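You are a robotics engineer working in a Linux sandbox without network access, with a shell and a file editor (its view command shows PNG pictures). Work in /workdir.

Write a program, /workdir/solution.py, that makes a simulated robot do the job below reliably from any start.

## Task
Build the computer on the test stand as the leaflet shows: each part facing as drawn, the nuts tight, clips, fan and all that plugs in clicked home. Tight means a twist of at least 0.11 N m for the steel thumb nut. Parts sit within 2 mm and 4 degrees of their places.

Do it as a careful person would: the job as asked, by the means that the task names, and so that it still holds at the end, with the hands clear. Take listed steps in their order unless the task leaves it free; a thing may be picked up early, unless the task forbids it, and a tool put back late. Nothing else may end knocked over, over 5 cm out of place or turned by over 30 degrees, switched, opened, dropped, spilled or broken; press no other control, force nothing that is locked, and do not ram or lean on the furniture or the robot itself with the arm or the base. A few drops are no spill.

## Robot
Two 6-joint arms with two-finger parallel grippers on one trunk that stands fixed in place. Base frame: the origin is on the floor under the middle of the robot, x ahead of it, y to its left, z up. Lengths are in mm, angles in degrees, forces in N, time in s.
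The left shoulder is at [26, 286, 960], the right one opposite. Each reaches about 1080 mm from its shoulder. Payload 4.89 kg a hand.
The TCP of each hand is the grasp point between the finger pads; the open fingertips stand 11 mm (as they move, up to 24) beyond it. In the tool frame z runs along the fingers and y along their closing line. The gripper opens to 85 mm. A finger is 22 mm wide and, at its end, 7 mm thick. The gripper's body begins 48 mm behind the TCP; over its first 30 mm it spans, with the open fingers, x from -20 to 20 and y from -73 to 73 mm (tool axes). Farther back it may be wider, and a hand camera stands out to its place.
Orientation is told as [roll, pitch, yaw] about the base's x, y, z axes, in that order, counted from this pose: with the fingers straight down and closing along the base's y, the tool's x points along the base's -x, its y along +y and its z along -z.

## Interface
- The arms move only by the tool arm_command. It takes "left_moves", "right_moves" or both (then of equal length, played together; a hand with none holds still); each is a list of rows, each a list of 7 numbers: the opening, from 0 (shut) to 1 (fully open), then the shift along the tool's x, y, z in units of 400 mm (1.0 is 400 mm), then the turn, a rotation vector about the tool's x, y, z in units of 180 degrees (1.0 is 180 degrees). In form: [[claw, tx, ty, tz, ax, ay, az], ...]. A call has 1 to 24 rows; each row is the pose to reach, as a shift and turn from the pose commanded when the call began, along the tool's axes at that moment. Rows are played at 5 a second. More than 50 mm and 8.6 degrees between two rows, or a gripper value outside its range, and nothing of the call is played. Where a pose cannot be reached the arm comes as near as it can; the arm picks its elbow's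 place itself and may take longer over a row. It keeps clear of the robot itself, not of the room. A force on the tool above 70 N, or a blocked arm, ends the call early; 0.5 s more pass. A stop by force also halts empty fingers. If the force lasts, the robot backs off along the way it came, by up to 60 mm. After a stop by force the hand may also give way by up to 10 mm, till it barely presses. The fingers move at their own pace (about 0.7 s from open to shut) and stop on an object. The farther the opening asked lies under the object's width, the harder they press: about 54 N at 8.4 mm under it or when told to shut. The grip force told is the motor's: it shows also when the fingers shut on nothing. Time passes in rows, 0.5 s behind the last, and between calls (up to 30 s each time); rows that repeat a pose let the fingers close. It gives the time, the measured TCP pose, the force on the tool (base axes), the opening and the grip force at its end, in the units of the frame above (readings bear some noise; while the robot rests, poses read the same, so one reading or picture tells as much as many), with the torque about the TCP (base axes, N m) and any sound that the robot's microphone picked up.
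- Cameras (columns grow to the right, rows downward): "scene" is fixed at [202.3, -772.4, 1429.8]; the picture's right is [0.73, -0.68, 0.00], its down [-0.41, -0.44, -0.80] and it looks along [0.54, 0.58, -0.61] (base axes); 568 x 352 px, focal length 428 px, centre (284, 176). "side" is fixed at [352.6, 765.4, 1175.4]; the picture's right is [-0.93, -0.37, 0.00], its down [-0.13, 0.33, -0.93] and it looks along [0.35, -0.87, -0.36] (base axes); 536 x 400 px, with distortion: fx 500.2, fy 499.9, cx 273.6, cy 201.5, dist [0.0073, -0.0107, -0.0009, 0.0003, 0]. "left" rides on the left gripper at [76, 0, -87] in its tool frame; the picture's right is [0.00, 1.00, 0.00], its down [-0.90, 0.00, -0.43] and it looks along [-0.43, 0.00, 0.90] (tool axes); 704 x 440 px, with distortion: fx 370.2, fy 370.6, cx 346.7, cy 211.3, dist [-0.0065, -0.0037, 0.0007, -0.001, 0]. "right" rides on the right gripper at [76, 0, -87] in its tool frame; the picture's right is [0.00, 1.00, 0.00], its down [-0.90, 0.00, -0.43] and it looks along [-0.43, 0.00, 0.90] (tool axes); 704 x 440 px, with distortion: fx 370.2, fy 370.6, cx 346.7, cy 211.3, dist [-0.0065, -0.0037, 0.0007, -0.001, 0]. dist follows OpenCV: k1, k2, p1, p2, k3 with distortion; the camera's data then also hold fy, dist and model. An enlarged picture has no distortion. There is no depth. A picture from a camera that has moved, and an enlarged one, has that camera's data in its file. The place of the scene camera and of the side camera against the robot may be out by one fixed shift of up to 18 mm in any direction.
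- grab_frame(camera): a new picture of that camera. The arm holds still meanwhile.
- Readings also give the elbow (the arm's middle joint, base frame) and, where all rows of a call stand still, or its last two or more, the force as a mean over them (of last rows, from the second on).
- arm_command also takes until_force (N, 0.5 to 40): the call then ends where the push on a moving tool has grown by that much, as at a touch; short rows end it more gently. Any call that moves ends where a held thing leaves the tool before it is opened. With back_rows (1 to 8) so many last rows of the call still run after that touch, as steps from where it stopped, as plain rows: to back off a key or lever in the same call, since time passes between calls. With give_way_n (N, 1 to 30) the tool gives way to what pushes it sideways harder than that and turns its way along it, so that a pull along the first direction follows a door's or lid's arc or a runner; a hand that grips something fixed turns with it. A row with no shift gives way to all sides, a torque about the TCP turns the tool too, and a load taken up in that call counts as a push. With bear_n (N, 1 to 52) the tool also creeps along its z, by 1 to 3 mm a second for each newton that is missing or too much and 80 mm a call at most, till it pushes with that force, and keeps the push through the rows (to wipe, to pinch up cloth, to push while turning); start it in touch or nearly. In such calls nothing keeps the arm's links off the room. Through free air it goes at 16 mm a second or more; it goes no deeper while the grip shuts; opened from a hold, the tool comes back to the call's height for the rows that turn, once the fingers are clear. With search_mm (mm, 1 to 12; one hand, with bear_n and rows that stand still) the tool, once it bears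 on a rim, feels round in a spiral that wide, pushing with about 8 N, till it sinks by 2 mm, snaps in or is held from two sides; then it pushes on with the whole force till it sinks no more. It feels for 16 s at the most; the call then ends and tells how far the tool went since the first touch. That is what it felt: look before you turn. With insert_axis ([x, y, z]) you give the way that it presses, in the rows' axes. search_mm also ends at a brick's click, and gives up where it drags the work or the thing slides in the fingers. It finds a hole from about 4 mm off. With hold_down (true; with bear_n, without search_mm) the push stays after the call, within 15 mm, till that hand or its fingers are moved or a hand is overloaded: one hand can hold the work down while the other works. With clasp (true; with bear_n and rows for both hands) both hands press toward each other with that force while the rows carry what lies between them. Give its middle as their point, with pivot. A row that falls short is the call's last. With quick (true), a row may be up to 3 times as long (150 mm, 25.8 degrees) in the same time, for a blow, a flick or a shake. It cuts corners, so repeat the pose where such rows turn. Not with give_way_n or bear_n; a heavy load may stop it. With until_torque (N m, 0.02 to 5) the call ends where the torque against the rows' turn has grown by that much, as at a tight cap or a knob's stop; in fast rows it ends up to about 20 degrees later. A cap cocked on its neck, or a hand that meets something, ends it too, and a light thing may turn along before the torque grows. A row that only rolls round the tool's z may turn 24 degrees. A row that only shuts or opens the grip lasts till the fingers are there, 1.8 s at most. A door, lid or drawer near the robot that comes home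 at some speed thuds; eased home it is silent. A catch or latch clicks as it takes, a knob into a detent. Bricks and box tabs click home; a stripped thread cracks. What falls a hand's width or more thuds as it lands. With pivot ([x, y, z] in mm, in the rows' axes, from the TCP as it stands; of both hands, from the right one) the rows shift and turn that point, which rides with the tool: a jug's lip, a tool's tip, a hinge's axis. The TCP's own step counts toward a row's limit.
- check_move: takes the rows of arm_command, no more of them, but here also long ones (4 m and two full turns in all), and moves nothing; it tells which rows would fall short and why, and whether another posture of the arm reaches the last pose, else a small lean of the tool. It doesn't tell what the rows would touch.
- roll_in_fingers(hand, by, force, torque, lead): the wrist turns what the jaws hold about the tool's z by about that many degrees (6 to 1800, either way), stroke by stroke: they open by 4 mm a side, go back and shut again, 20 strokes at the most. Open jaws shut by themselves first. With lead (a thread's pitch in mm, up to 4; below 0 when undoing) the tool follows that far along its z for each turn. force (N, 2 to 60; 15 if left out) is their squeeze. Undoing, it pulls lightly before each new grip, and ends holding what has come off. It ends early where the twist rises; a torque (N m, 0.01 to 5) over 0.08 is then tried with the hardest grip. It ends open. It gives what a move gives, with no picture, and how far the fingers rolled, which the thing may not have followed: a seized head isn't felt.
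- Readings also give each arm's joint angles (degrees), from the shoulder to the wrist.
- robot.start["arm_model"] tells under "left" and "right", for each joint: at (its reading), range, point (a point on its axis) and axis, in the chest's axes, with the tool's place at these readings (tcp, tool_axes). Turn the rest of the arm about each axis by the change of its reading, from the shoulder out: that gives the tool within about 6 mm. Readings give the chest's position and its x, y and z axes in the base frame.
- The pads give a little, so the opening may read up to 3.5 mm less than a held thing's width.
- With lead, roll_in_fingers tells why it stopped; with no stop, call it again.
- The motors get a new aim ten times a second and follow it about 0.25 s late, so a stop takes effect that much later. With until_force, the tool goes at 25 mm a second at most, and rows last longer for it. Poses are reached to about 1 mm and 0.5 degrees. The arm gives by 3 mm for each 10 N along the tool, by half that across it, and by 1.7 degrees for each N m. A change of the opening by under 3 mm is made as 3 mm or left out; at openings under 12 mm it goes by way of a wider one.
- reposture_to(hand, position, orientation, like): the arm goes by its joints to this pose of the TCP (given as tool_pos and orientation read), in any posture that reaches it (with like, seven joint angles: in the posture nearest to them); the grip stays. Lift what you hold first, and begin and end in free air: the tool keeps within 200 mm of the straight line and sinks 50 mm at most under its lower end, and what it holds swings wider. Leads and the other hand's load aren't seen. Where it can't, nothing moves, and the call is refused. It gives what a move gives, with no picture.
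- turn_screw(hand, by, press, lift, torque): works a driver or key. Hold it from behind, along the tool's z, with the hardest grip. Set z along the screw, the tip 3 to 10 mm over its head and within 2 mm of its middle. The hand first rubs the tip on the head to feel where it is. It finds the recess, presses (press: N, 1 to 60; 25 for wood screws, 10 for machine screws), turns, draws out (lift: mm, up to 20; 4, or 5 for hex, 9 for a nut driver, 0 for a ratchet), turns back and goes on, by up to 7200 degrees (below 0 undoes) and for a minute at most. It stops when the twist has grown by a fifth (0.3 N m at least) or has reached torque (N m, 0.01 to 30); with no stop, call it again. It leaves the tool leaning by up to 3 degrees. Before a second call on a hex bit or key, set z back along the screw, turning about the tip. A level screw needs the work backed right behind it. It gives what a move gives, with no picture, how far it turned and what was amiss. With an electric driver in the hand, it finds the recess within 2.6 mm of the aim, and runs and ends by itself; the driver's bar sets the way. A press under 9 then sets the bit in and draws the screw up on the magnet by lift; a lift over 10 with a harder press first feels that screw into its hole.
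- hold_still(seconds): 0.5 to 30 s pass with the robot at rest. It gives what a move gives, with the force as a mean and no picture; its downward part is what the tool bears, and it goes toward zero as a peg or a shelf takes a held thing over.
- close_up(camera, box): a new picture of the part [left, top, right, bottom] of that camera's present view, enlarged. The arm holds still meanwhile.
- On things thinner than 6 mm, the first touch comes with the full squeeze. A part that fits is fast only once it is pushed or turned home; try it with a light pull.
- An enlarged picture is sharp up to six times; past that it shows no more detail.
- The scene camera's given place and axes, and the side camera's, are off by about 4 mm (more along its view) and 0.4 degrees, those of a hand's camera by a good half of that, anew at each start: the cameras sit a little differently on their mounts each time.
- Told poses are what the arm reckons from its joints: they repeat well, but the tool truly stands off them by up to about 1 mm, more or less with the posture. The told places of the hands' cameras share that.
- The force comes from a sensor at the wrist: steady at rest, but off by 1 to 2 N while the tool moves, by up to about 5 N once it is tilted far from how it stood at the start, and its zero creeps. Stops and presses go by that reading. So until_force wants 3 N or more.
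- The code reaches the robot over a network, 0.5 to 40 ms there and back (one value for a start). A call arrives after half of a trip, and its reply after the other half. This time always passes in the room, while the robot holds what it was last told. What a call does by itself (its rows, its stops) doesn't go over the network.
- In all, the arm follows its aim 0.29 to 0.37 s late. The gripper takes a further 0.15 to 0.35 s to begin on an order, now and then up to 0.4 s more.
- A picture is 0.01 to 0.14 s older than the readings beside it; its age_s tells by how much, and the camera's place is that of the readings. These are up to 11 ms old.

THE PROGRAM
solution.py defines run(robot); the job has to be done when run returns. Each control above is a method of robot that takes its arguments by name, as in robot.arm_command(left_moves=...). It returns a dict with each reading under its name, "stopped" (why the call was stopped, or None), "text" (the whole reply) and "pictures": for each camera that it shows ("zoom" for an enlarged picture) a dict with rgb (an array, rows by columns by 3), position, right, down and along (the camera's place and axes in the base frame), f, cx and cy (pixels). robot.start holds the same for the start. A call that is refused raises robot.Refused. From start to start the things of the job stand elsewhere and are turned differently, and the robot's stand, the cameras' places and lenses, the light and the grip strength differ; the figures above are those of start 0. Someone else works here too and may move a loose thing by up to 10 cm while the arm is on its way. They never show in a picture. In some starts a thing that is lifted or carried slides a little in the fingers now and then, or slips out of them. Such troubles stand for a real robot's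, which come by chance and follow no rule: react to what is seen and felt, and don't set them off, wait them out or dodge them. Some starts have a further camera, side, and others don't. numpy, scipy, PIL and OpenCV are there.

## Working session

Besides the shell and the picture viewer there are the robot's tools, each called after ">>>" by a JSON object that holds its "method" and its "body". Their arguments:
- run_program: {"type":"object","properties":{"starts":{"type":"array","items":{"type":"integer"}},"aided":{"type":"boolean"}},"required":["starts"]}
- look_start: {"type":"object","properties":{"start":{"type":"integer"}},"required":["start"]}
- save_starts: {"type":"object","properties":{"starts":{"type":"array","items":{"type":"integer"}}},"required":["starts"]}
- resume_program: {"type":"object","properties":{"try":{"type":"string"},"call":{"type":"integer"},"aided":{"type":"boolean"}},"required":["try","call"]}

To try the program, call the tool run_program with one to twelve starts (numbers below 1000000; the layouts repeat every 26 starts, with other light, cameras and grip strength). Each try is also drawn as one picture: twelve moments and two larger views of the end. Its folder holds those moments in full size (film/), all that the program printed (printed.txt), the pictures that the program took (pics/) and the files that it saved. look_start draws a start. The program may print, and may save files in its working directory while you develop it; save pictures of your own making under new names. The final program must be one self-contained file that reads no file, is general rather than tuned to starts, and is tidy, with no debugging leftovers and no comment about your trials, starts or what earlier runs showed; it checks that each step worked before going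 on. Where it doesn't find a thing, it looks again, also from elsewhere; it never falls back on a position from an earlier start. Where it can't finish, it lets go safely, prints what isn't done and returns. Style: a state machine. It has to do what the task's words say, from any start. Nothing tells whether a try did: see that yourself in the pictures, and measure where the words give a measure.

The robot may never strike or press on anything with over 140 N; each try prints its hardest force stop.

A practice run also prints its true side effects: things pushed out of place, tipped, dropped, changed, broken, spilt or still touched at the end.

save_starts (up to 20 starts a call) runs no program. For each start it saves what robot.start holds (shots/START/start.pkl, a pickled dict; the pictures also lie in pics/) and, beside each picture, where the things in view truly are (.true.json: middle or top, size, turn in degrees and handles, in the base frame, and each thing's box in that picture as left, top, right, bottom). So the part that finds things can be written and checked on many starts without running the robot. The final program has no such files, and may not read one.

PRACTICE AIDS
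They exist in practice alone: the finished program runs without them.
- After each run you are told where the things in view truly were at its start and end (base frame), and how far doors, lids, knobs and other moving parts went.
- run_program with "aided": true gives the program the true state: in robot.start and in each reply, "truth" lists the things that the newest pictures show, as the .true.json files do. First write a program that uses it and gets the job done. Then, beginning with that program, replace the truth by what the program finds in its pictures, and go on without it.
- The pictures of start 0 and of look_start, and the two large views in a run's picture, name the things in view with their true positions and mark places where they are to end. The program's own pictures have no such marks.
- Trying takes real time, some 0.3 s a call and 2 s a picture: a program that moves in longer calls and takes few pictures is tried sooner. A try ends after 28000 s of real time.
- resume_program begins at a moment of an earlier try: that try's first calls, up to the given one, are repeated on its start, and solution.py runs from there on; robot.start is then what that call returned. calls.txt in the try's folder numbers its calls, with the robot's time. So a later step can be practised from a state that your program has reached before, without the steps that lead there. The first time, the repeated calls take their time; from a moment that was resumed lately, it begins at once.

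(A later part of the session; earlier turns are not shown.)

```bash
cd /workdir; cat src/o_hands.py
```

```text
# ----------------------------------------------------------------------------
# Handling: picking up, laying down, passing over, fitting, pressing and tightening.
# ----------------------------------------------------------------------------

TOUCH, WIGGLE = 4.0, 1.3
THREAD_START = 4.3
THREAD_TURN = 2150.0
NUT_OPENING = NUT_WIDTH + 5
SNUG, TIGHT = 0.12, 0.3


class Push:
    """A hand that bears down on a point of a part, on its way to a goal."""

    def __init__(self, arm, goal, point):
        self.arm, self.goal, self.point = arm, goal, point
        self.snaps, self.centre = arm.snaps, vec(0, 0, 0)

    @property
    def clicked(self):
        return self.arm.snaps > self.snaps

    @property
    def height(self):
        return self.arm.pose[2, 3] - self.goal[2, 3]

    def _aim(self, force):
        offset = self.centre + self.height * EZ
        return self.arm.bearing(shifted(self.goal, offset), self.point + offset, -force * EZ)

    def bear(self, forces, low, wiggle=0.0):
        """Push with growing forces, each for as long as the part sinks, till a click or till it is low enough."""
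        ring = wiggle * direction(np.arange(0, 360, 45))
        for force in forces:
            before = np.inf
            while low < self.height < before - 1.2 and not self.clicked:
                before, aim = self.height, self._aim(force)
                if self.arm.play([aim, *shifted(aim, ring[:8 * bool(wiggle)]), aim, aim]) and not self.clicked:
                    raise Trouble("the push was stopped")

    def seek(self, headings):
        """Slide the part outward along headings, under a light push, till it sinks.  Tells whether it is in a hole."""
        start, held = self.height, 0
        for angle in headings:
            aim = self._aim(7)
            self.arm.follow([aim] * 2)
            self.arm.play(shifted(aim, direction(angle) * vec(1, 2, 3, 4, 4)[:, None]), until_force=8)
            place = (self.arm.pose[:3, 3] - self.goal[:3, 3]) * (1, 1, 0)
            if self.height < start - 0.9 or self.clicked:
                self.centre = place
                return True
            held += length(place - self.centre) < 1.6
            if held == 4:
                return True
        return False

    def ease(self):
        self.arm.follow([self._aim(0.5)] * 2)


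class Crew(Lookout):
    """Handles the parts.  Each skill checks its outcome and raises Trouble where that is wrong."""

    @property
    def holder(self):
        return next((arm for arm in self.arms if arm.grasp), None)

    def widest(self, tool, grasp, margins=(14, 10, 7)):
        """The widest useful opening for which there is room round a grasp and on the way to it."""
        tools = backed(tool, vec(0, 8, 18, 30)[:, None])
        obstacles = Boxes.joined([self.scene.obstacles([grasp.thing]), Boxes.at(grasp.thing.kind.shape.hull, tool @ grasp.hold)])
        roomy = (margin for margin in margins if Boxes.at(finger_spans(grasp.width + margin), tools, 0).gaps(obstacles, 1)[0] > 0.8)
        return min(grasp.width + next(roomy, 4.5), FULL_OPENING)

    def _close_in(self, arm, tool, width):
        """Feel the way from before a thing to its grasp and shut the fingers; they draw back again if that fails."""
        opening = arm.asked
        arm.settle(backed(tool, APPROACH - 10))
        short = 0.0
        if arm.feel(tool, 6):
            short = (tool[:3, 3] - arm.pose[:3, 3]) @ tool[:3, 2]
            arm.follow([backed(arm.pose, 0.8)] * 2)
        if short < 2.5:
            arm.set_opening(0)
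            if arm.grips(width):
                return
        arm.let_go(opening)
        raise Trouble("the fingers met something on their way" if short >= 2.5 else "the fingers did not shut on the part as planned")

    def pick(self, way):
        arm, grasp, thing = way.arm, way.grasp, way.grasp.thing
        kind, placed = thing.kind, way.tool @ grasp.hold
        trust = 0.7 ** len(thing.failed_grasps)
        thing.failed_grasps.append(way.tool)
        self.travel(arm, backed(way.tool, APPROACH), self.widest(way.tool, grasp))
        views, others = [arm.look(thing.centre, kind.shape.radius + 14)], self.scene.occluders(kind, placed, thing)
        fit = fit_shape(kind.shape, placed, views, 2.5, (placed, stiffness(0.8, 0.8)), others)
        if fit.count > 25 and judge(kind, fit.pose, views, others) < 0.45 * trust * min(thing.score, 0.8):
            raise Trouble(f"the {kind.name} is no longer where it was")
        self._close_in(arm, fit.pose @ inverse(grasp.hold), grasp.width)
        arm.grasp, thing.held, thing.pose = grasp, True, fit.pose
        arm.draw_back(EZ, 35)
        if not arm.grips(grasp.width):
            raise Trouble(f"the {kind.name} did not come along")
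        thing.failed_grasps.pop()

    def still_holds(self, arm):
        """Whether a hand has its thing; the opening tells, but for thin things, which have to be seen."""
        grasp, kind = arm.grasp, arm.grasp.thing.kind
        if arm.opening > 1.5 or grasp.width > 7:
            return arm.opening > 1.5
        views = [arm.look(apply(arm.held_pose, kind.shape.centre), kind.shape.radius + 10)]
        return self._fit_held(arm.pose, grasp, views, ())[0] > POSSIBLE

    def put_down(self, way):
        arm, thing = way.arm, way.grasp.thing
        self.travel(arm, shifted(way.tool, 18 * EZ))
        if arm.feel(shifted(way.tool, -8 * EZ), TOUCH):
            arm.follow([shifted(arm.pose, 0.7 * EZ)] * 2)
        thing.failed_grasps = []
        arm.let_go(self.widest(arm.pose, way.grasp))

    @staticmethod
    def _fit_held(tool, grasp, views, others):
        """Fit a held thing to views, nearby first and then as if it had slid.  Gives (score, pose)."""
        kind, start = grasp.thing.kind, tool @ grasp.hold
        results = []
        for reach, shift, turn in ((3, (1.5, 0.5, 1.5), (1.5, 3, 1.5)), (10, (6, 0.7, 6), (3, 12, 3))):
            placed = fit_shape(kind.shape, start, views, reach, (start, stiffness(shift, turn, tool)), others, budget=350).pose
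            results.append((judge(kind, placed, views, others) * (0.93 if results else 1), placed))
            if results[0][0] > 0.7:
                break
        return max(results, key=lambda result: result[0])

    def pass_over(self, way):
        """Bring a held thing to a meeting place, where the other hand takes it."""
        taker, giver, thing = way.arm, self.other(way.arm), way.grasp.thing
        shape, giving = thing.kind.shape, giver.grasp
        self.travel(giver, way.tool @ way.grasp.hold @ inverse(giving.hold))
        self.travel(taker, backed(way.tool, APPROACH + 10), self.widest(way.tool, way.grasp))
        views = [arm.look(apply(giver.held_pose, shape.centre), shape.radius + 14) for arm in (taker, giver)]
        views[0].blockers += giver.hand()
        score, placed = self._fit_held(giver.pose, giving, views, ())
        if score < POSSIBLE:
            raise Trouble(f"the {thing.kind.name} is not in the hand as it should be")
        shift, turn = distance(placed, giver.held_pose)
        giving.hold = inverse(giver.pose) @ placed
        if shift > 5 or turn > 7:
            raise Trouble(f"the {thing.kind.name} has slid in the fingers")
        placed = fit_shape(shape, placed, views[:1], 2, (placed, stiffness(0.8, 0.5))).pose
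        self._close_in(taker, placed @ inverse(way.grasp.hold), way.grasp.width)
        giver.grasp, taker.grasp = None, way.grasp
        giver.let_go(self.widest(giver.pose, giving))
        if not taker.grips(way.grasp.width):
            raise Trouble(f"the {thing.kind.name} was lost between the hands")

    def _measure(self, arm, base, seat):
        """See a held part over its seat with both cameras and correct its hold.  Gives the seat as this arm reckons it."""
        grasp, kind, watcher = arm.grasp, arm.grasp.thing.kind, self.other(arm)
        point = (seat[:3, 3] + apply(arm.held_pose, kind.shape.centre)) / 2
        half = max(48, 0.9 * kind.shape.radius)
        views = [arm.look(point, half)]
        held = [(kind.shape, arm.held_pose)]
        targets = np.vstack([apply(arm.held_pose, kind.shape.corners[::2] * 0.8), seat[:3, 3] + kind.entry * EZ])
        own_side, near_side = heading(views[0].position - point), heading(watcher.kinematics.base - point)
        sides = sorted((own_side + 90, own_side - 90), key=lambda side: abs(wrap(side - near_side)))
        for side in [near_side - 40, near_side + 40] if kind is BOARD else [near_side + np.clip(wrap(sides[0] - near_side), -50, 50)]:
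            view = self.observe(watcher, point, half, (52, side, 200 + kind.shape.radius), targets)
            if view:
                view.blockers += arm.hand()
                views.append(view)
        self.park(watcher)
        corrections = [self.register(view, base, seat[:3, 3], held) for view in views]
        tool, others = corrections[0] @ arm.pose, self.scene.occluders(kind, arm.held_pose)
        score, placed = self._fit_held(tool, grasp, views, others)
        if score < POSSIBLE:
            raise Trouble(f"the {kind.name} is not in the hand as it should be")
        rivals = [(judge(kind, rival, views, others), rival) for rival in look_alikes(kind, placed)]
        placed = max([(1.2 * score, placed)] + rivals, key=lambda result: result[0])[1]
        grasp.hold = inverse(tool) @ placed
        return inverse(corrections[0]) @ seat

    def insert(self, way, base):
        """Bring a held part into its seat and let it go.  Tells whether it clicked."""
        arm, grasp, kind = way.arm, way.grasp, way.grasp.thing.kind
        self.travel(arm, shifted(way.tool, (kind.entry + HOVER + 6) * EZ))
        expected, seat = grasp.hold, way.tool @ grasp.hold
        seat = self._measure(arm, base, seat)
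        shift, turn = distance(expected, grasp.hold)
        if turn > 12 or ((shift > 2.5 or turn > 4) and not self.planner.way_in(arm, grasp, seat)):
            raise Trouble(f"the {kind.name} has slid in the fingers")
        if kind.turns == ROUND:
            seat = pose(seat[:3, 3], rot_between(arm.held_pose[:3, 2], seat[:3, 2]) @ arm.held_pose[:3, :3])
        goal = shifted(seat, THREAD_START * (kind is NUT) * EZ) @ inverse(grasp.hold)
        arm.settle(shifted(seat @ inverse(grasp.hold), (kind.entry + 3) * EZ))
        push, low = Push(arm, goal, seat[:3, 3]), -3 if kind.clicks else 0.7
        arm.feel(shifted(goal, -4 * EZ), TOUCH, 3)
        push.bear((9, 14), low, WIGGLE)
        found = push.clicked or push.height < (2.6 if kind.clicks else 1.4)
        if not found and push.seek(heading(seat[:3, 0]) + vec(0, 180, 90, 270, 45, 225, 135, 315)):
            push.bear((9, 14), low, WIGGLE)
            found = push.height < (5.8 if kind.clicks else 2.2)
        if kind.clicks and (found or push.height < 5.4):
            push.bear((22, 30, 37, 43, 48), max(push.height - 5, low))
        push.ease()
        if not (found or push.clicked):
            raise Trouble(f"the {kind.name} stands {push.height:.1f} mm over its seat")
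        arm.let_go(self.widest(arm.pose, grasp, (10, 7)))
        return push.clicked

    def seat_error(self, thing, base, arm=None):
        """How a part stands off its seat: (sideways, height, turn); seen from where an arm is, or else from two sides."""
        kind, seat = thing.kind, thing.pose
        views = [arm.look(thing.centre, max(48, 0.9 * kind.shape.radius))] if arm else self.close_views(thing)
        for view in views:
            self.register(view, base, seat[:3, 3])
        others = self.scene.occluders(kind, seat, thing)
        prior = seat, stiffness((0.5, 0.5, 3) if arm else 3, (2, 2, 1.5) if arm else 5)
        placed = fit_shape(kind.shape, seat, views, 5, prior, others).pose
        if judge(kind, placed, views, others) < 0.3:
            return np.inf, np.inf, np.inf
        shift = placed[:3, 3] - seat[:3, 3]
        return length(shift[:2]), shift[2], angle_between(placed[:3, 2], seat[:3, 2]) if kind.turns == ROUND else distance(placed, seat)[1]

    def _come_over(self, arm, tool, opening, thing, base):
        """Bring a hand over a fitted part.  Gives what has to be done to poses there for this arm's reckoning."""
        self.travel(arm, shifted(tool, 14 * EZ), opening)
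        return inverse(self.register(arm.look(thing.centre, 55), base, thing.pose[:3, 3]))

    def press(self, thing, base):
        """Press a part home with shut fingertips.  Tells whether it clicked."""
        way = self.planner.way_to_press(thing)
        if not way:
            raise Trouble(f"no fingertip gets at the {thing.kind.name}")
        arm = way.arm
        correction = self._come_over(arm, way.tool, 0, thing, base)
        goal = correction @ way.tool
        arm.settle(shifted(goal, 11 * EZ))
        push = Push(arm, goal, apply(correction @ thing.pose, EZ * thing.kind.shape.high[2]))
        if arm.feel(shifted(goal, -5 * EZ), TOUCH, 3):
            push.bear((15, 27, 38, 47, 55) if thing.kind.clicks else (10,), -3)
            push.ease()
        arm.draw_back(EZ, 20)
        return push.clicked

    def tighten(self, nut, base):
        """Turn a nut down its stud, stroke by stroke, until it withstands a firm twist.  Gives the way that did it."""
        cost, tool, stroke, arm = min(((*self.planner.strokes(arm, nut), arm) for arm in self.arms), key=lambda arc: arc[0])
        if not np.isfinite(cost):
            raise Trouble("no hand can turn the nut")
        centre = apply(self._come_over(arm, tool, NUT_OPENING, nut, base), nut.pose[:3, 3])
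        tool = shifted(tool, centre - nut.pose[:3, 3])
        step = 22.5 if angle_between(tool[:3, 2], -EZ) < 0.1 else 7.5

        def arc(start, end, step):
            angles = np.linspace(start, end, math.ceil(abs(end - start) / step) + 1)
            return [turned(tool, EZ, -angle, centre) for angle in angles]

        def grip_anew(opening):
            angle = (heading(tool[:3, 1]) - heading(arm.aim[:3, 1]) + 45) % 360 - 45
            back = [arm.aim] + arc(angle, 0, step)
            arm.follow(back + [tool] * 3, [NUT_OPENING] * (len(back) + 1) + [opening] * 2)
            if not arm.grips(NUT_WIDTH - 1):
                raise Trouble("the nut is not on its stud")
            if max(distance(arm.pose, arm.aim)) > 2:
                arm.aim = arm.pose

        arm.settle(shifted(tool, 14 * EZ))
        try:
            if arm.feel(tool, 6) and arm.pose[2, 3] > tool[2, 3] + 2.5:
                raise Trouble("the fingers met something beside the nut")
            for _ in range(math.ceil(1.3 * THREAD_TURN / (stroke - 10))):
                grip_anew(NUT_WIDTH - 3.5)
                if arm.play(arc(0, stroke, step), until_torque=SNUG):
                    grip_anew(0)
                    if arm.play(arc(0, min(stroke, 60), 3), until_torque=TIGHT):
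                        return Way(cost, arm, tool, None)
            raise Trouble("the nut does not get tight")
        finally:
            arm.aim = arm.pose
            arm.let_go(NUT_OPENING)
```

```bash
cd /workdir; cat src/p_job.py src/i_scene.py
```

```text
# ----------------------------------------------------------------------------
# The job, as a state machine.
# ----------------------------------------------------------------------------

MOST_SETBACKS = 12
MOST_INSERTIONS = 4

# Ever wider searches of the whole bench: the views' tilt and turn, and the shift of their places.
SEARCHES = [(22, 60, 50), (22, -60, -50), (38, 0, 75)]


class State(enum.Enum):
    CALIBRATE = enum.auto()
    SURVEY = enum.auto()
    CHOOSE = enum.auto()
    SEARCH = enum.auto()
    LOCATE = enum.auto()
    PICK = enum.auto()
    CARRY = enum.auto()
    PASS_OVER = enum.auto()
    PUT_DOWN = enum.auto()
    INSERT = enum.auto()
    PRESS = enum.auto()
    TIGHTEN = enum.auto()
    CHECK = enum.auto()
    RECOVER = enum.auto()
    FINISH = enum.auto()
    DONE = enum.auto()


class Job:
    """Goes through the leaflet's steps.  Each state is the method of its name and gives the next state."""

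    def __init__(self, robot):
        self.robot = robot
        self.arms = [Arm(robot, "left"), Arm(robot, "right")]
        self.crew = self.scene = None
        self.step = 0
        self.thing = self.way = self.hint = None
        self.aside = self.clicked = False
        self.setbacks = self.searches = self.insertions = self.presses = 0

    def run(self, state=State.CALIBRATE):
        while state is not State.DONE:
            try:
                state = getattr(self, state.name.lower())()
            except (Trouble, self.robot.Refused) as trouble:
                print(f"{state.name.lower()}: {trouble}")
                self.setbacks += 1
                state = State.DONE if state is State.FINISH else State.FINISH if self.setbacks > MOST_SETBACKS else State.RECOVER

    @property
    def kind(self):
        return STEPS[self.step][0]

    @property
    def base(self):
        """What the present step's part goes onto."""
        return self.scene.stand if self.kind is BOARD else self.scene.of_kind(BOARD)[0]

    @property
    def seat(self):
        return self.base.pose @ STEPS[self.step][1]

    def _lose(self, thing, place):
        """Forget a thing that is not where it was thought to be, and look for it round a place."""
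        self.scene.things.remove(thing)
        if thing.score < SURE:
            self.scene.false_sightings.append((thing.kind, thing.centre))
        self.thing, self.hint = None, place
        return State.SEARCH

    def _unseat(self):
        """Take the part that failed in its seat for a loose thing again."""
        self.thing.seat, self.thing.exact, self.presses = None, False, 0
        raise Trouble(f"the {self.kind.name} is not in its seat")

    def calibrate(self):
        stand = look_for_stand(self.arms, vec(-40, -5, 30) + 12 * (self.setbacks % 3 - 1) * bool(self.setbacks))
        if stand is None:
            raise Trouble("the test stand is not in sight")
        self.scene = Scene(stand)
        crew = Crew(self.arms, self.scene)
        crew.calibrate_cameras()
        self.crew = crew
        return State.SURVEY

    def survey(self):
        middle = self.scene.stand.pose[:3, 3] + 10 * EZ
        sights = self.crew.survey(0, 0, 0) + self.crew.sweep([middle], 30, 0, 255)
        self.scene.discover(sights, [BOARD] + FIXTURES + PARTS[1:])
        self.scene.discover(sights, PARTS, True)
        self.scene.find_pedestal(sights)
        return State.CHOOSE

    def choose(self):
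        """Pick the thing to deal with: all parts have to be known, and the seat free, before the mainboard covers the stand."""
        if self.step == len(STEPS) or self.setbacks > MOST_SETBACKS:
            return State.FINISH
        loose = [thing for thing in self.scene.things if thing.loose]
        wanted = PARTS if self.kind is BOARD and self.searches < 2 else [self.kind]
        parts = [thing for thing in loose if thing.kind is self.kind]
        doubtful = [thing for thing in loose if thing.score < SURE and thing.kind in wanted]
        if doubtful:
            self.thing = doubtful[0]
            return State.CHOOSE if self.crew.locate(self.thing) else self._lose(self.thing, self.thing.centre)
        if not parts or (wanted is PARTS and any(self.scene.missing(kind) for kind in PARTS)):
            return State.SEARCH
        part = min(parts, key=lambda thing: length(thing.centre - self.seat[:3, 3]) + 200 * len(thing.failed_grasps))
        low, high = self.kind.shape.low - 14, self.kind.shape.high + 14
        floor = self.base.pose[2, 3] - self.seat[2, 3]
        room = Boxes.at([((low[0], high[0]), (low[1], high[1]), (floor + 1, high[2] + 40))], self.seat)
        self.thing = (self.scene.loose_in(room, part) + [part])[0]
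        self.aside = self.thing is not part
        return State.LOCATE

    def search(self):
        """Look for missing things: round the last hint, else over the whole bench from ever new sides."""
        if self.hint is not None:
            place, self.hint = self.hint * (1, 1, 0) + (self.scene.level + 6) * EZ, None
            sights = self.crew.sweep([place], 18, 70, 290) + self.crew.sweep([place], 18, -70, 290)
        elif self.searches < len(SEARCHES):
            sights = self.crew.survey(*SEARCHES[self.searches])
            self.searches += 1
        else:
            print(f"no {self.kind.name} was found")
            return State.FINISH
        self.scene.discover(sights, FIXTURES + PARTS, True)
        return State.CHOOSE

    def locate(self):
        """Find the chosen thing exactly, and a way to take it up; what lies on it or too near goes aside first."""
        thing, planner = self.thing, self.crew.planner
        if not self.crew.locate(thing):
            self.setbacks += thing.score >= SURE
            return self._lose(thing, thing.centre)
        cover = self.scene.lying_on(thing)
        if not cover:
            self.way = (None if self.aside else planner.way_to_seat(thing, self.seat)) or planner.way_aside(thing)
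            if self.way:
                return State.PICK
        self.setbacks += 1
        self.thing, self.aside = cover or self.scene.nearest_loose(thing), True
        if not self.thing or self.setbacks > MOST_SETBACKS:
            raise Trouble(f"no hand gets at the {thing.kind.name}")
        return State.LOCATE

    def pick(self):
        self.crew.pick(self.way)
        self.insertions = 0
        return State.CARRY

    def carry(self):
        """Decide where the held thing goes: into its seat, to the other hand, or down on the bench."""
        arm, planner = self.crew.holder, self.crew.planner
        if not self.aside and self.insertions < MOST_INSERTIONS:
            direct = planner.way_in(arm, arm.grasp, self.seat)
            passable = self.kind is not BOARD and not (direct and direct.cost < AWKWARD)
            self.way = cheapest([direct, planner.way_over(arm, self.seat) if passable else None])
            if self.way:
                return State.INSERT if self.way is direct else State.PASS_OVER
        self.way = planner.way_down(arm, arm.grasp, self.thing.pose, None if self.aside else self.seat)
        if not self.way:
            raise Trouble(f"there is no free spot for the {self.thing.kind.name}")
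        return State.PUT_DOWN

    def pass_over(self):
        self.insertions += 1
        self.crew.pass_over(self.way)
        self.insertions -= 1
        return State.CARRY

    def put_down(self):
        self.crew.put_down(self.way)
        self.setbacks += not self.aside
        return State.CHOOSE

    def insert(self):
        self.insertions += 1
        self.hint = self.thing.centre if self.kind is BOARD else None
        self.clicked = self.crew.insert(self.way, self.base)
        self.thing.pose = self.thing.seat = self.seat
        return State.TIGHTEN if self.kind is NUT else State.CHECK

    def press(self):
        self.presses += 1
        self.clicked = self.crew.press(self.thing, self.base)
        self.way = None
        return State.CHECK

    def tighten(self):
        self.presses += 1
        self.way = self.crew.tighten(self.thing, self.base)
        self.clicked = True
        return State.CHECK

    def check(self):
        """See that the part sits in its seat, from where the hand is and, in doubt, from two sides."""
        needs_click = (self.kind.clicks or self.kind is NUT) and not self.clicked
        for arm in (self.way.arm, None) if self.way else (None,):
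            sideways, height, turn = self.crew.seat_error(self.thing, self.base, arm)
            home = sideways < 1.6 and height < (2.5 if self.clicked and self.kind.clicks else 1.2) and turn < 3
            if home:
                break
        if home and (not needs_click or (self.presses >= 2 and height < 0.5 and self.kind is not NUT)):
            print(f"{self.kind.name} fitted")
            self.step += 1
            self.thing = None
            self.setbacks = self.searches = self.presses = 0
            return State.CHOOSE if self.hint is None else State.SEARCH
        if sideways < 2.5 and turn < 10 and height < self.kind.entry and self.presses < 3:
            return State.TIGHTEN if self.kind is NUT else State.PRESS
        return self._unseat()

    def recover(self):
        """Get the hands clear and find out what they hold."""
        if not self.crew:
            return State.CALIBRATE
        for arm in sorted(self.arms, key=lambda arm: bool(arm.grasp)):
            arm.aim = arm.pose
            if arm.grasp:
                arm.draw_back(EZ, 10 + arm.grasp.thing.kind.entry)
            elif arm.asked < FULL_OPENING:
                arm.let_go(min(max(arm.asked, arm.opening + 6), FULL_OPENING))
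        arm = self.crew.holder
        if arm and self.crew.still_holds(arm):
            return State.CARRY
        if arm:
            place, arm.grasp = apply(arm.held_pose, self.thing.kind.shape.centre), None
            return self._lose(self.thing, place)
        if self.thing and self.thing.seat is not None:
            self.way, self.clicked = None, self.clicked and self.kind is not NUT
            return State.CHECK
        return State.CHOOSE if len(self.scene.things) > 2 else State.SURVEY

    def finish(self):
        """Lay down what is still held, take the hands clear and tell what is not done."""
        if self.step < len(STEPS):
            print("not done: " + ", ".join(kind.name for kind, _ in STEPS[self.step:]))
        arm = self.crew and self.crew.holder
        way = arm and self.crew.planner.way_down(arm, arm.grasp, self.thing.pose)
        if way:
            self.crew.put_down(way)
        for arm in self.arms if self.crew else ():
            self.crew.park(arm)
        return State.DONE


def run(robot):
    Job(robot).run()


# ----------------------------------------------------------------------------
# The scene: what is where.
# ----------------------------------------------------------------------------

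# Boxes in the stand's frame: the benches, the wall, the leaflet's prop, and the neighbours' work on either side.
KEEP_OUT = [((-2000, 2000), (-262, 600), (-740, 0)), ((-2000, 2000), (322, 600), (0, 1200)),
            ((-215, 205), (160, 330), (0, 55)), ((-215, 205), (215, 330), (0, 150)),
            ((-1200, -535), (-230, 330), (0, 55)), ((-1200, -600), (120, 330), (0, 280)),
            ((-1250, -690), (-190, 330), (0, 420)), ((575, 1200), (-330, 100), (0, 45))]
BENCH_AREA = ((-530, 580), (-275, 300))
FREE_BENCH = ((-452, 462), (-240, 280), (0, 0))
SPOT_YAWS = 12
USUAL_BENCH_HEIGHT = 740.0
SURE, POSSIBLE = 0.42, 0.2


class Thing:
    """A thing that was found; seat is its place once it is fitted."""

    def __init__(self, kind, placed, score=1.0):
        self.kind, self.pose, self.score = kind, placed, score
        self.seat, self.held, self.exact = None, False, False
        self.failed_grasps = []

    @property
    def centre(self):
        return apply(self.pose, self.kind.shape.centre)

    @property
    def body(self):
        return self.kind.shape, self.pose

    @property
    def loose(self):
        return bool(self.kind.grips) and self.seat is None and not self.held

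    def boxes(self):
        return Boxes.at(self.kind.shape.hull, self.pose)


class Scene:
    """All that is known to be on the bench or in a hand, and the places at which a sighting proved false."""

    def __init__(self, stand):
        self.stand, self.leaflet = Thing(STAND, stand), Thing(LEAFLET, stand @ LEAFLET_BY_STAND)
        self.things = [self.stand, self.leaflet]
        self.false_sightings = []

    @property
    def level(self):
        return self.stand.pose[2, 3]

    def local(self, points):
        return apply(inverse(self.stand.pose), points)

    def of_kind(self, kind):
        return [thing for thing in self.things if thing.kind is kind]

    def missing(self, kind, score=0.0):
        """How many of a kind are not known with at least that score."""
        return kind.count - sum(thing.score >= score for thing in self.of_kind(kind))

    def near(self, point, gap, but=None):
        """The things, not in a hand, that may come within a gap of a point."""
        return [thing for thing in self.things
                if thing is not but and not thing.held and length(thing.centre - point) < gap + thing.kind.shape.radius]

    def obstacles(self, but=()):
        return Boxes.joined([Boxes.at(KEEP_OUT, self.stand.pose)] + [t.boxes() for t in self.things if t not in but and not t.held])

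    def occluders(self, kind, placed, but=None):
        return [thing.body for thing in self.near(apply(placed, kind.shape.centre), kind.shape.radius + 15, but)]

    def plausible(self, kind, placed, but=None):
        """Whether a pose is on the bench or on something, and sunk neither into it nor into another thing."""
        centre = apply(placed, kind.shape.centre)
        x, y, _ = self.local(centre)
        lowest = apply(placed, kind.shape.vertices)[:, 2].min() - self.level
        if not (BENCH_AREA[0][0] < x < BENCH_AREA[0][1] and BENCH_AREA[1][0] < y < BENCH_AREA[1][1] and -5 < lowest < 85):
            return False
        near = self.near(centre, kind.shape.radius + 10, but)
        boxes = Boxes.at(kind.shape.hull, placed, 0)
        if lowest > 23 and all(thing is self.leaflet or boxes.gaps(thing.boxes(), 9)[0] >= 9 for thing in near):
            return False
        on_leaflet = apply(inverse(self.leaflet.pose), centre)
        if abs(on_leaflet[0]) < 205 and on_leaflet[2] < 1:
            return False
        points = apply(placed, kind.shape.inside[::1 + len(kind.shape.inside) // 150]) + 2.5 * EZ * bool(kind.grips)
        rivals = [thing for thing in near if kind in FIXTURES or thing.kind not in FIXTURES + [PEDESTAL]]
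        return all(thing.kind.shape.holds(apply(inverse(thing.pose), points)).mean() < 0.15 for thing in rivals)

    def loose_in(self, boxes, but=None):
        """The loose things that reach into boxes, the highest first."""
        return sorted((thing for thing in self.things if thing.loose and thing is not but and thing.boxes().gaps(boxes, 1)[0] < 0),
                      key=lambda thing: -thing.centre[2])

    def lying_on(self, thing):
        """The loose thing that would be lifted along with this one, if any."""
        def overlap(lifted, still):
            return -Boxes.at(lifted.kind.shape.hull, shifted(lifted.pose, EZ * vec(4, 9, 16)[:, None]), 0).gaps(still.boxes(), 1)[0]

        near = [other for other in self.near(thing.centre, thing.kind.shape.radius, thing) if other.loose]
        return next((other for other in near if overlap(thing, other) > max(1.5, overlap(other, thing) + 0.5)), None)

    def free_spots(self, thing, up, shoulders):
        """Poses on the bench, the rack and the block in which a thing can lie with a direction up, and their costs."""
        rest = thing.kind.shape.resting(up)
        radius = length(apply(rest, thing.kind.shape.vertices)[:, :2]).max()
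        places, rooms = [], []
        for ground in [None] + [holder for holder in self.things if holder.kind in (RACK, BLOCK)]:
            xs, ys, (_, top) = ground.kind.shape.spans[0] if ground else FREE_BENCH
            axes = [np.linspace(low + 0.8 * radius + 6, high - 0.8 * radius - 6, int((high - low) / 15)) for low, high in (xs, ys)]
            grid = apply((ground or self.stand).pose, list(itertools.product(*axes, [top])))
            around = [Boxes.at(KEEP_OUT[1:], self.stand.pose)] + [t.boxes() for t in self.things if t not in (thing, ground)]
            if ground and radius < 20:
                around.append(Boxes.at(ground.kind.shape.spans[1:], ground.pose))
            if not ground or 1.6 * radius + 12 < min(np.ptp(xs), np.ptp(ys)):
                places.append(grid)
                rooms.append(Boxes.at([((0, 0), (0, 0), (-top, 60))], pose(grid)).gaps(Boxes.joined(around), radius + 32) - radius)
        places, rooms = np.concatenate(places), np.concatenate(rooms)
        costs = 80 / np.maximum(rooms, 1) + length(places - self.stand.pose[:3, 3]) / 200 + 20 * (length((places - thing.centre)[:, :2]) < 50)
        costs += sum(np.maximum(length((places - shoulder)[:, :2]) - 860, 0) / 12 for shoulder in shoulders)
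        best = np.argsort(costs)[:min(50, np.sum(rooms > 3))]
        return (pose(places[best, None], yaws(SPOT_YAWS)) @ rest).reshape(-1, 4, 4), np.repeat(costs[best], SPOT_YAWS)

    def meeting_places(self):
        """Points at which two hands may meet, and their costs: low over the bench is best."""
        places = np.array(list(itertools.product((-400, -290, -190, 0, 190, 290, 400), (-330, -195, -70), (75, 125, 190))))
        return apply(self.stand.pose, places), places[:, 2] / 80 + 4 * (places[:, 1] < BENCH_AREA[1][0]) + (places[:, 0] == 0)

    def covered(self, point, view):
        """Whether a view shows a known part at a point."""
        parts = [thing.body for thing in self.near(point, 10) if thing.kind.grips]
        return trace(parts, view, view.project(point)[0][None])[1][0] >= 0

    def discover(self, sights, kinds, all_ups=False):
        """Look in the sights for the things of these kinds that are not known for sure."""
        views = [view for view, _, _ in sights]
        for kind, matches in candidates([kind for kind in kinds if self.missing(kind, SURE) > 0], sights, all_ups).items():
            wanted, apart = self.missing(kind, SURE), max(0.3 * kind.shape.radius, 9)
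            known = [thing.centre for thing in self.of_kind(kind) if thing.score >= SURE and not thing.held]
            known += [place for false_kind, place in self.false_sightings if false_kind is kind]
            found, tried = [thing for thing in self.of_kind(kind) if thing.score < SURE], []
            self.things = [thing for thing in self.things if thing not in found]
            matches.sort(key=lambda match: -match[0] * (0.4 if self.covered(match[1][:3, 3], match[2]) else 1))
            for _, start, view in matches:
                centre = apply(start, kind.shape.centre)
                sure = [thing.centre for thing in found if thing.score >= SURE]
                if len(sure) >= wanted or len(tried) >= 3 * wanted + 6:
                    break
                if any(length((centre - place)[:2]) < apart for place in known + sure):
                    continue
                if any(shift < 4 and turn < 15 for shift, turn in (distance(start, other) for other in tried)):
                    continue
                tried.append(start)
                chosen = [view] + best_views([v for v in views if v is not view], centre, 2 + 2 * (kind.cell > 2))
                score, placed = refine(kind, start, chosen, self.occluders(kind, start), 2.5 * kind.cell + 2)
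                score *= 0.6 if kind.cell == 1 and self.covered(centre, view) else 1
                if score > POSSIBLE and self.plausible(kind, placed):
                    found.append(Thing(kind, placed, score))
            for thing in sorted(found, key=lambda thing: -thing.score):
                if self.missing(kind) > 0 and self.plausible(kind, thing.pose):
                    self.things.append(thing)

    def relocate(self, thing, views):
        """Fit a loose thing exactly to close views.  Tells whether it is there."""
        kind, others = thing.kind, self.occluders(thing.kind, thing.pose, thing)

        def fitted(start, reach, thorough):
            score, placed = refine(kind, start, views, others, reach, thorough)
            return score * self.plausible(kind, placed, thing), placed

        best = fitted(thing.pose, 7, True)
        if best[0] < 0.55:
            ground = thing.centre * (1, 1, 0) + EZ * max(apply(thing.pose, kind.shape.vertices)[:, 2].min(), self.level)
            matches = candidates([kind], [(view, ground, 12 + 0.5 * kind.shape.radius) for view in views], True)[kind]
            tries = [fitted(start, 2.5 * kind.cell + 2, False) for _, start, _ in matches[:4]]
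            for _, start in sorted(tries, key=lambda result: -result[0])[:2]:
                best = max(best, fitted(start, 2, True), key=lambda result: result[0])
        if best[0] < POSSIBLE:
            return False
        thing.score, thing.exact = max(best[0], SURE), True
        thing.pose = clip_way_round(best[1], views) if kind is CLIP else best[1]
        return True

    def nearest_loose(self, thing):
        """The loose thing that lies nearest to a thing, if it is within a hand's width."""
        gaps = {other: other.boxes().gaps(thing.boxes(), 40)[0] for other in self.things if other.loose and other is not thing}
        return min((other for other in gaps if gaps[other] < 40), key=gaps.get, default=None)

    def find_pedestal(self, sights):
        """The processor's pedestal is under it if that lies high with nothing else to bear it; else it shows."""
        for processor in self.of_kind(PROCESSOR):
            under = pose(processor.centre * (1, 1, 0) + self.level * EZ, rot(EZ, heading(processor.pose[:3, 0])))
            if processor.pose[2, 3] > self.level + 8 and self.plausible(PEDESTAL, under, processor):
                self.things.append(Thing(PEDESTAL, under))
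        self.discover(sights, [PEDESTAL])

    def fit_leaflet(self, views):
        start = self.stand.pose @ LEAFLET_BY_STAND
        prior = start, stiffness((15, 5, 0.3), (0.3, 0.2, 2), self.stand.pose)
        self.leaflet.pose = fit_shape(LEAFLET.shape, start, views, 16, prior, budget=100, finest=2).pose


def find_stand(views):
    """The stand's pose in pictures from high above, or None."""
    sights = [(view, view.on_level(view.centre, USUAL_BENCH_HEIGHT), 420) for view in views]
    results = []
    for _, start, view in candidates([STAND], sights)[STAND][:5]:
        chosen = [view] + best_views([v for v in views if v is not view], start[:3, 3], 2)
        placed = fit_shape(STAND.shape, start, chosen, 16, (start, stiffness(30, (0.3, 0.3, 10))), budget=200, finest=3).pose
        results.append((judge(STAND, placed, chosen, ()), placed))
    score, placed = max(results, key=lambda result: result[0], default=(0, None))
    return placed if score > POSSIBLE else None


def bench_gain(views, stand=None):
    """The gains that make the commonest greyish colour, round the stand if that is known, the bench's grey."""
    places = [(x, y, 0) for x in range(-400, 400, 12) for y in range(-240, 110, 12) if x < -135 or y < -125]
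    colours = []
    for view in views:
        pixels = np.mgrid[:view.width:9, :view.height:9].reshape(2, -1).T if stand is None else view.project(apply(stand, places))[0]
        pixels = pixels[view.holds(pixels) & ~view.behind_fingers(pixels)].astype(int)
        colours.append(cv2.blur(view.rgb, (5, 5))[pixels[:, 1], pixels[:, 0]])
    colours = np.concatenate(colours).astype(float)
    colours = colours[::1 + len(colours) // 800]
    features = colour_features(colours) * (0.4, 1, 1)
    alike = length(features[:, None] - features) < 0.05
    greyish = length(features[:, 1:]) < 0.3
    return np.float32(BENCH / np.median(colours[alike[(alike.sum(1) * greyish).argmax()]], axis=0))
```

```bash
cd /workdir; cat src/j_arm.py src/k_travel.py; cat tools/t_plan.py; cat tools/sum.sh; cat tools/lg
```

```text
# ----------------------------------------------------------------------------
# One arm with its hand and camera.
# ----------------------------------------------------------------------------

FULL_OPENING = 85.0
JOINT_MARGIN = 3.0
ROWS_A_CALL = 24
APPROACH = 40.0


class Trouble(Exception):
    """A step did not work; the state machine looks again and tries anew."""


def camera_pose(picture):
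    axes = np.column_stack([picture["right"], picture["down"], picture["along"]])
    return pose(picture["position"], Rotation.from_matrix(axes).as_matrix())


class Grasp:
    """How a hand holds a thing: the thing's pose in the tool's frame, and the width between the pads."""

    def __init__(self, thing, hold, width):
        self.thing, self.hold, self.width = thing, hold, width


class Arm:
    """Keeps the commanded pose (aim), the last readings, the camera's calibration and the hand's grasp."""

    def __init__(self, robot, name):
        start = robot.start
        self.robot, self.name = robot, name
        self.kinematics = Kinematics(start["arm_model"][name], pose(start["chest position"], np.array(start["chest axes"]).T))
        self._read(start)
        self.aim, self.asked = self.pose, min(self.opening, FULL_OPENING)
        picture = start["pictures"][name]
        self.told_mount = self.mount = inverse(self.pose) @ camera_pose(picture)
        self.focal, self.centre = picture["f"], vec(picture["cx"], picture["cy"])
        self.size = vec(*picture["rgb"].shape[1::-1])
        self.gain = np.ones(3, np.float32)
        self.grasp = None
        self.snaps = 0

    def _read(self, reply):
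        angles = Rotation.from_euler("xyz", reply[self.name + "_orientation"], degrees=True)
        self.pose = pose(reply[self.name + "_tool_pos"], angles.as_matrix() @ FINGERS_DOWN)
        self.force = vec(*reply[self.name + "_ft_force"])
        self.opening = reply[self.name + "_opening"]

    @property
    def posture(self):
        return self.kinematics.solve(self.aim)

    @property
    def held_pose(self):
        return self.pose @ self.grasp.hold

    def reaches(self, tools):
        return self.kinematics.ease(tools) >= JOINT_MARGIN

    def boxes(self, postures, opening, grasp=None):
        """Boxes round arm, hand and what a grasp holds, tagged by posture."""
        postures = np.reshape(postures, (-1, 6))
        tools = self.kinematics.forward(postures)
        groups = [link_boxes(self.kinematics, postures), Boxes.at(finger_spans(opening) + body_spans(opening), tools)]
        return Boxes.joined(groups + ([Boxes.at(grasp.thing.kind.shape.hull, tools @ grasp.hold)] if grasp else []))

    def fingers(self):
        """The fingers as they stand, as bodies that may hide things."""
        return [(pad_shape(self.opening), self.pose), (finger_shape(self.opening), self.pose)]

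    def hand(self):
        """The same with knuckles and palm, as the other camera sees them."""
        return self.fingers() + [(Shape([box(*spans, FINGER_GREY) for spans in body_spans(self.opening)[:3]]), self.pose)]

    def play(self, poses, openings=None, **options):
        """Go through poses, one a row, with one opening for all or one for each.  Gives the reason of a stop."""
        openings = np.clip(np.broadcast_to(self.asked if openings is None else openings, len(poses)), 0, FULL_OPENING)
        for first in range(0, len(poses), ROWS_A_CALL):
            piece = slice(first, first + ROWS_A_CALL)
            steps = inverse(self.aim) @ np.array(poses[piece])
            turns = Rotation.from_matrix(steps[:, :3, :3]).as_rotvec(degrees=True)
            rows = np.column_stack([openings[piece] / FULL_OPENING, steps[:, :3, 3] / 400, turns / 180])
            reply = self.robot.arm_command(**{self.name + "_moves": rows.tolist()}, **options)
            self._read(reply)
            self.asked = float(openings[piece][-1])
            self.snaps += "snap" in reply["text"] or "click" in reply["text"]
            if reply["stopped"]:
                self.aim = self._aim_at_stop(reply["stopped"], [self.aim, *poses[piece]])
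                return reply["stopped"]
            last = poses[piece][-1]
            self.aim = pose(last[:3, 3], rot_from_vector(rot_vector(last)))
        return None

    def _aim_at_stop(self, reason, poses):
        """The commanded pose after a stop: the measured one, or as far along the row's line as the tool got."""
        row = re.search(r"row (\d+).*row's line", reason)
        for end in range(int(row[1]) if row else 0, 0, -1):
            way = poses[end][:3, 3] - poses[end - 1][:3, 3]
            if length(way) > 0.1:
                aim = shifted(poses[end], unit(way) * ((self.pose[:3, 3] - poses[end][:3, 3]) @ unit(way)))
                return aim if max(distance(aim, self.pose)) < 1 else self.pose
        return self.pose

    def follow(self, poses, openings=None):
        """Go through poses where nothing should stop the arm."""
        stop = self.play(poses, openings)
        if stop:
            raise Trouble(f"the {self.name} arm was stopped: {stop}")

    def arrive(self, poses, openings=None):
        """Go through poses in free air and come to rest at the last."""
        openings = np.broadcast_to(self.asked if openings is None else openings, len(poses))
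        self.follow(list(poses) + [poses[-1]] * 2, np.r_[openings, openings[-1], openings[-1]])
        shift, turn = distance(self.pose, self.aim)
        if shift > 0.75 or turn > 0.45:
            self.aim = self.pose
        if shift > 6 or turn > 4:
            raise Trouble(f"the {self.name} arm fell short")

    def go(self, goal, step=15.0, opening=None):
        """Go straight to a pose."""
        self.arrive(line_of_poses(self.aim, goal, step, 6), opening)

    def settle(self, goal):
        """Go straight to a pose, as exactly as the arm's steps allow."""
        for _ in range(3):
            self.go(goal, 10)
            if self.aim is not self.pose:
                break

    def feel(self, goal, force, step=4.0):
        """Go straight toward a pose until the push has grown by a force.  Tells whether it touched."""
        return self.play(line_of_poses(self.aim, goal, step, 2) + [goal], until_force=force) is not None

    def set_opening(self, opening):
        self.follow([self.aim] * 4, opening)

    def grips(self, width):
        """Whether the fingers stand as they would on a thing of that width."""
        return width - 5 < self.opening < width + 2.5

    def let_go(self, opening):
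        """Open the fingers and draw them back."""
        if self.grasp:
            thing = self.grasp.thing
            thing.pose, thing.held, thing.exact, self.grasp = self.held_pose, False, False, None
        self.set_opening(opening)
        self.draw_back(-self.aim[:3, 2], APPROACH)

    def draw_back(self, way, most):
        """Go along a direction by up to so many mm, as far as the arm reaches."""
        steps = shifted(self.aim, way * np.arange(1.0, most + 1)[:, None])
        reached = np.logical_and.accumulate(self.kinematics.ease(steps) > 1)
        if reached.any():
            goal = steps[reached][-1]
            first = blend(self.aim, goal, 0.1)
            self.follow([first] + line_of_poses(first, goal, 8, 6) + [goal] * 2)

    def bearing(self, tool, point, force):
        """The aim with which the arm, giving at wrist and shoulder, stays at a pose while it bears on a point with a force."""
        along, shoulder = tool[:3, 2], self.kinematics.base
        at_wrist, at_shoulder = (np.cross(point - pivot, force) / 1000 for pivot in (tool[:3, 3], shoulder))
        aim = pose(tool[:3, 3] + 0.145 * (force + along * (force @ along)), rot_from_vector(1.7 * at_wrist) @ tool[:3, :3])
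        return turned(aim, unit(at_shoulder), 0.023 * length(at_shoulder), shoulder)

    def look(self, point=None, half=None):
        """An undistorted picture: the whole view, or enlarged to about half (mm) above and below a point."""
        low, extent = vec(0, 0), self.size
        if half is not None:
            local = apply(inverse(self.pose @ self.mount), point)
            depth = max(local[2], 30.0)
            extent = self.size * float(np.clip(2 * self.focal * half / depth / self.size[1], 1 / 6, 1))
            low = np.clip(self.centre + self.focal * local[:2] / depth - extent / 2, 0, self.size - extent)
        corners = [int(round(v)) for v in (*low, *(low + extent))]
        picture = self.robot.close_up(camera=self.name, box=corners)["pictures"]["zoom"]
        self.pose = camera_pose(picture) @ inverse(self.told_mount)
        view = View(picture["rgb"], picture["f"], (picture["cx"], picture["cy"]), self.pose @ self.mount, self.gain)
        view.tool, view.blockers = self.pose, self.fingers()
        return view


# ----------------------------------------------------------------------------
# Travel through free air.
# ----------------------------------------------------------------------------

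TRAVEL_GAP = 12.0
CRUISE_HEIGHT = 62.0
HOME_SWING = -20.0

# Routes to try: the height over the cruise's, how far the hand backs off at either end, and whether it goes by its home.
ROUTES = ([(height, (0, 0), False) for height in (0, 18, 36, 60, 100)]
          + [(height, retreats, False) for height in (18, 100) for retreats in ((0, 70), (70, 0), (70, 70), (150, 0), (0, 150))]
          + [(height, retreats, by_home) for by_home in (False, True) for height in (160, 250, 60) for retreats in ((0, 0), (70, 70))])


def home_posture(swing=HOME_SWING):
    """Drawn back and high, with the camera on the bench; swing turns the arm inward."""
    return vec(swing, -20, 100, 92, 90, 0)


def postures_between(kinematics, start, goal, step=40.0):
    """Postures from start (left out) to goal, so close together that each is one row."""
    count = max(1, math.ceil(np.abs(goal - start).max() / 12))
    while True:
        postures = np.linspace(start, goal, count + 1)
        tools = kinematics.forward(postures)
        shifts, turns = distance(tools[:-1], tools[1:])
        excess = max(shifts.max() / step, turns.max() / 8)
        if excess <= 1:
            return postures[1:]
        count = math.ceil(count * excess)


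def climb(arm, tool, retreat, height):
    """Postures from a tool pose back along the fingers, then upward and as near the shoulder as reach demands; or None."""
    back = unit((arm.kinematics.base - tool[:3, 3]) * (1, 1, 0))
    first = backed(tool, np.linspace(0, retreat, math.ceil(retreat / 25) + 1)[:, None])
    height = max(height - (first[-1, 2, 3] - tool[2, 3]), 0)
    shares = np.linspace(0, 1, math.ceil(height / 25) + 1)[1:, None]
    for pull in (0, 0.2, 0.5, 1.0):
        postures = arm.kinematics.solve(np.concatenate([first, shifted(first[-1], height * (shares * EZ + shares ** 2 * pull * back))]))
        if np.all(arm.kinematics.margin(postures[1:]) > 1):
            return postures
    return None


def find_route(arm, goal, opening, obstacles, level):
    """The lowest clear route to a tool pose, as rows of tool poses, or None.

    But for short hops the hand first rises over all that may lie unseen on the bench.
    """
    kinematics, tools = arm.kinematics, np.array([arm.aim, goal])
    ends = kinematics.solve(tools)
    if np.isnan(ends).any() or kinematics.margin(ends[1]) < 1:
        return None
    boxes = arm.boxes(ends, opening, arm.grasp)
    end_gaps = boxes.gaps(obstacles, TRAVEL_GAP)
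    if end_gaps[1] < 0.3:
        return None
    lowest = np.array([(boxes.centres - boxes.extents)[boxes.tags == k, 2].min() for k in (0, 1)]) - level
    shift, turn = distance(*tools)
    home = home_posture(ends[:, 0].mean()) + vec(0, 12, 0, 0, 0, ends[:, 5].mean())
    tried = set()
    for cruise, retreats, by_home in [(-np.inf, (0, 0), False)] * int(shift < 70 and turn < 20) + ROUTES:
        heights = np.maximum(CRUISE_HEIGHT + cruise - lowest, 0)
        if (*heights, retreats, by_home) in tried:
            continue
        tried.add((*heights, retreats, by_home))
        up, down = (climb(arm, *end) for end in zip(tools, retreats, heights))
        if up is None or down is None:
            continue
        stops = [up[-1]] + [home] * by_home + [down[-1]]
        across = [postures_between(kinematics, a, b) for a, b in zip(stops, stops[1:])]
        path = np.vstack([up, up[-1:], *across, down[::-1]])
        fine = np.vstack([path, (path[1:] + path[:-1]) / 2])
        rows = kinematics.forward(fine)
        needed = np.min([gap - 1 + 0.2 * np.maximum(distance(rows, tool)[0] - 50, 0) for gap, tool in zip(end_gaps, tools)], axis=0)
        shifts, turns = distance(rows[:len(path) - 1], rows[1:len(path)])
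        if shifts.max() < 49 and turns.max() < 8.5 and np.all(
                arm.boxes(fine, opening, arm.grasp).gaps(obstacles, TRAVEL_GAP) >= np.minimum(needed, TRAVEL_GAP)):
            return list(rows[1:len(path)])
    return None


def sight_lines(eye, points):
    """Thin boxes from an eye to just short of each point, tagged by point."""
    spans = np.asarray(points) - eye
    halves = np.column_stack([np.full((len(spans), 2), 0.5), length(spans) / 2 - 3])
    return Boxes(eye + unit(spans) * halves[:, 2:], frame_zy(spans, vec(0.6, 0.8, 0)), halves, np.arange(len(spans)))


def eye_at(point, tilt, azimuth, range_mm):
    return point + range_mm * (EZ * math.cos(math.radians(tilt)) + direction(azimuth) * math.sin(math.radians(tilt)))


def viewpoints(arm, eye, point):
    """Tool poses with the camera at an eye and a point just above its fingers in the picture, the handiest first."""
    cameras = pose(eye, frame_zy(point - eye, direction(np.arange(0, 360, 15)) + 1e-3 * EZ) @ rot(EX, -7))
    tools = cameras @ inverse(arm.mount)
    postures = arm.kinematics.solve(tools)
    costs = (0.3 * np.abs(postures - arm.posture).max(1) + np.abs(postures[:, 4] - 90) + 0.2 * np.abs(postures[:, 5])
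             + angle_between(tools[:, :3, 2], -EZ))
    usable = np.flatnonzero(arm.kinematics.margin(postures) >= JOINT_MARGIN)
    return tools[usable[np.argsort(costs[usable])]]
from lib import *
import os
class R: pass
K={k.name:k for k in PARTS+FIXTURES}
def arms_of(s):
    r=R(); r.start=pickle.load(open(f'/workdir/shots/{s}/start.pkl','rb')); return [Arm(r,n) for n in('left','right')]
def txt(w): return 'NONE' if w is None else f"{w.arm.name[0]}{w.cost:.0f}/t{angle_between(w.tool[:3,2],-EZ):.0f}/w{w.grasp.width:.0f}"
if __name__=='__main__':
  for s in map(int,sys.argv[1:]):
    B,T=pickle.load(open(f'/workdir/v/scene{s}.pkl','rb')); sc=Scene(B); sc.things+=[Thing(K[n],p,q) for n,p,q in T if n in K]
    for t in sc.things:
        if t.loose and t.kind is not BOARD:
            up=t.kind.side_up(t.pose); R_=rot_between(t.pose[:3,:3]@up,EZ); c=t.centre
            if angle_between(t.pose[:3,:3]@up,EZ)<(28 if t.kind in(STICK,NUT,COOLER) else 8) and (up[2]<.9 or t.kind not in(MEMORY,CELL,GRAPHICS,NETWORK,DIAGNOSTIC,PROCESSOR)):
                p=pose(c-R_@t.pose[:3,:3]@t.kind.shape.centre,R_@t.pose[:3,:3]); low=apply(p,t.kind.shape.vertices)[:,2].min()-sc.level
                g=min((0,6,12,13.5),key=lambda g:abs(g-low)); t.pose=shifted(p,EZ*(g-low))
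    arms=arms_of(s); pl=Planner(sc,arms); out=[]; t0=time.process_time()
    def aside(t,users=()):
        w=pl.way_aside(t,users); out.append(f'[aside {t.kind.name[:4]} {txt(w)}'+('' if w else f' {np.round(sc.local(t.centre))}')+']')
        if w: t.pose=pl.way_down(w.arm,w.grasp,users or [w.arm]).tool@w.grasp.hold
        return w
    for t in sc.loose_in(Boxes.at([((-128,128),(-108,108),(0,100))],B),sc.of_kind(BOARD)[0]): aside(t)
    board=B@BOARD_ON_STAND
    for kind,seat in [(BOARD,np.eye(4))]+STEPS:
        C=[t for t in sc.of_kind(kind) if t.loose]
        if not C: out.append(kind.name+' missing'); continue
        t=C[0]; o=sc.lying_on(t)
        if o: aside(o)
        t1=time.process_time(); w=pl.way_to_seat(t,board@seat); x=kind.name[:4]+':'+txt(w)
        if w:
            d=pl.way_in(w.arm,w.grasp,board@seat)
            if d is None or d.cost>26:
                w.arm.grasp=w.grasp; h=pl.way_over(w.arm,board@seat); w.arm.grasp=None; x+='>'+txt(h)
                d=h and pl.way_in(h.arm,h.grasp,board@seat)
            x+='>t%.0f'%angle_between(d.tool[:3,2],-EZ) if d else '>NONE'
        else:
            for a in arms:
                r=[]
                for site in (pl.pick_site(a,t),pl.seat_site(a,t,board@seat,kind.grasps)):
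                    n=np.isfinite(site.costs.min(1)).sum()
                    for c in np.array_split(np.arange(len(site.checked)),200): site.check(c)
                    r.append(f'{n}>{np.isfinite(site.costs.min(1)).sum()}')
                x+=f' {a.name[0]}'+','.join(r)
            x+=f' at{np.round(sc.local(t.centre))}up{np.round(t.pose[2,:3],1)}'
        t.pose=board@seat; t.seat=seat
        if kind is NUT: x+=' s'+str(min(((round(c),a.name[0],st,round(float(angle_between(T[:3,2],-EZ)))) for a in arms for c,T,st in [pl.strokes(a,t)] if c<999),default=None))
        dt=time.process_time()-t1; out.append(x+(f' ({dt:.0f}s)' if dt>2 else ''))
    print(s,f'{time.process_time()-t0:.0f}s',' | '.join(o for o in out if 'NONE' in o or 'None' in o or 'miss' in o or 's)' in o or re.search('t6[3-9]',o)),flush=True)
#!/bin/bash
# sum.sh RUN : troubles of each try
for d in runs/$1_start*; do echo "== $d"; grep -E ">>|STOP|REFUSED|Error|TXT" $d/log.txt | grep -v -E "fitted|heard: .*snap" | cut -c1-${2:-110} | awk '{k=$0; sub(/^\[[0-9]+\] /,"",k); if(k==p){n++}else{if(n)print "   x" n+1; print; n=0}; p=k} END{if(n)print "   x" n+1}'; done
#!/bin/bash
awk -v a=$2 -v b=$3 '{n=substr($1,2)+0; if(n>=a&&n<=b)print}' /workdir/runs/$1/log.txt | grep -v "RECOVER\|CARRY\|  settle\|stops so far" | cut -c1-${4:-150}
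```

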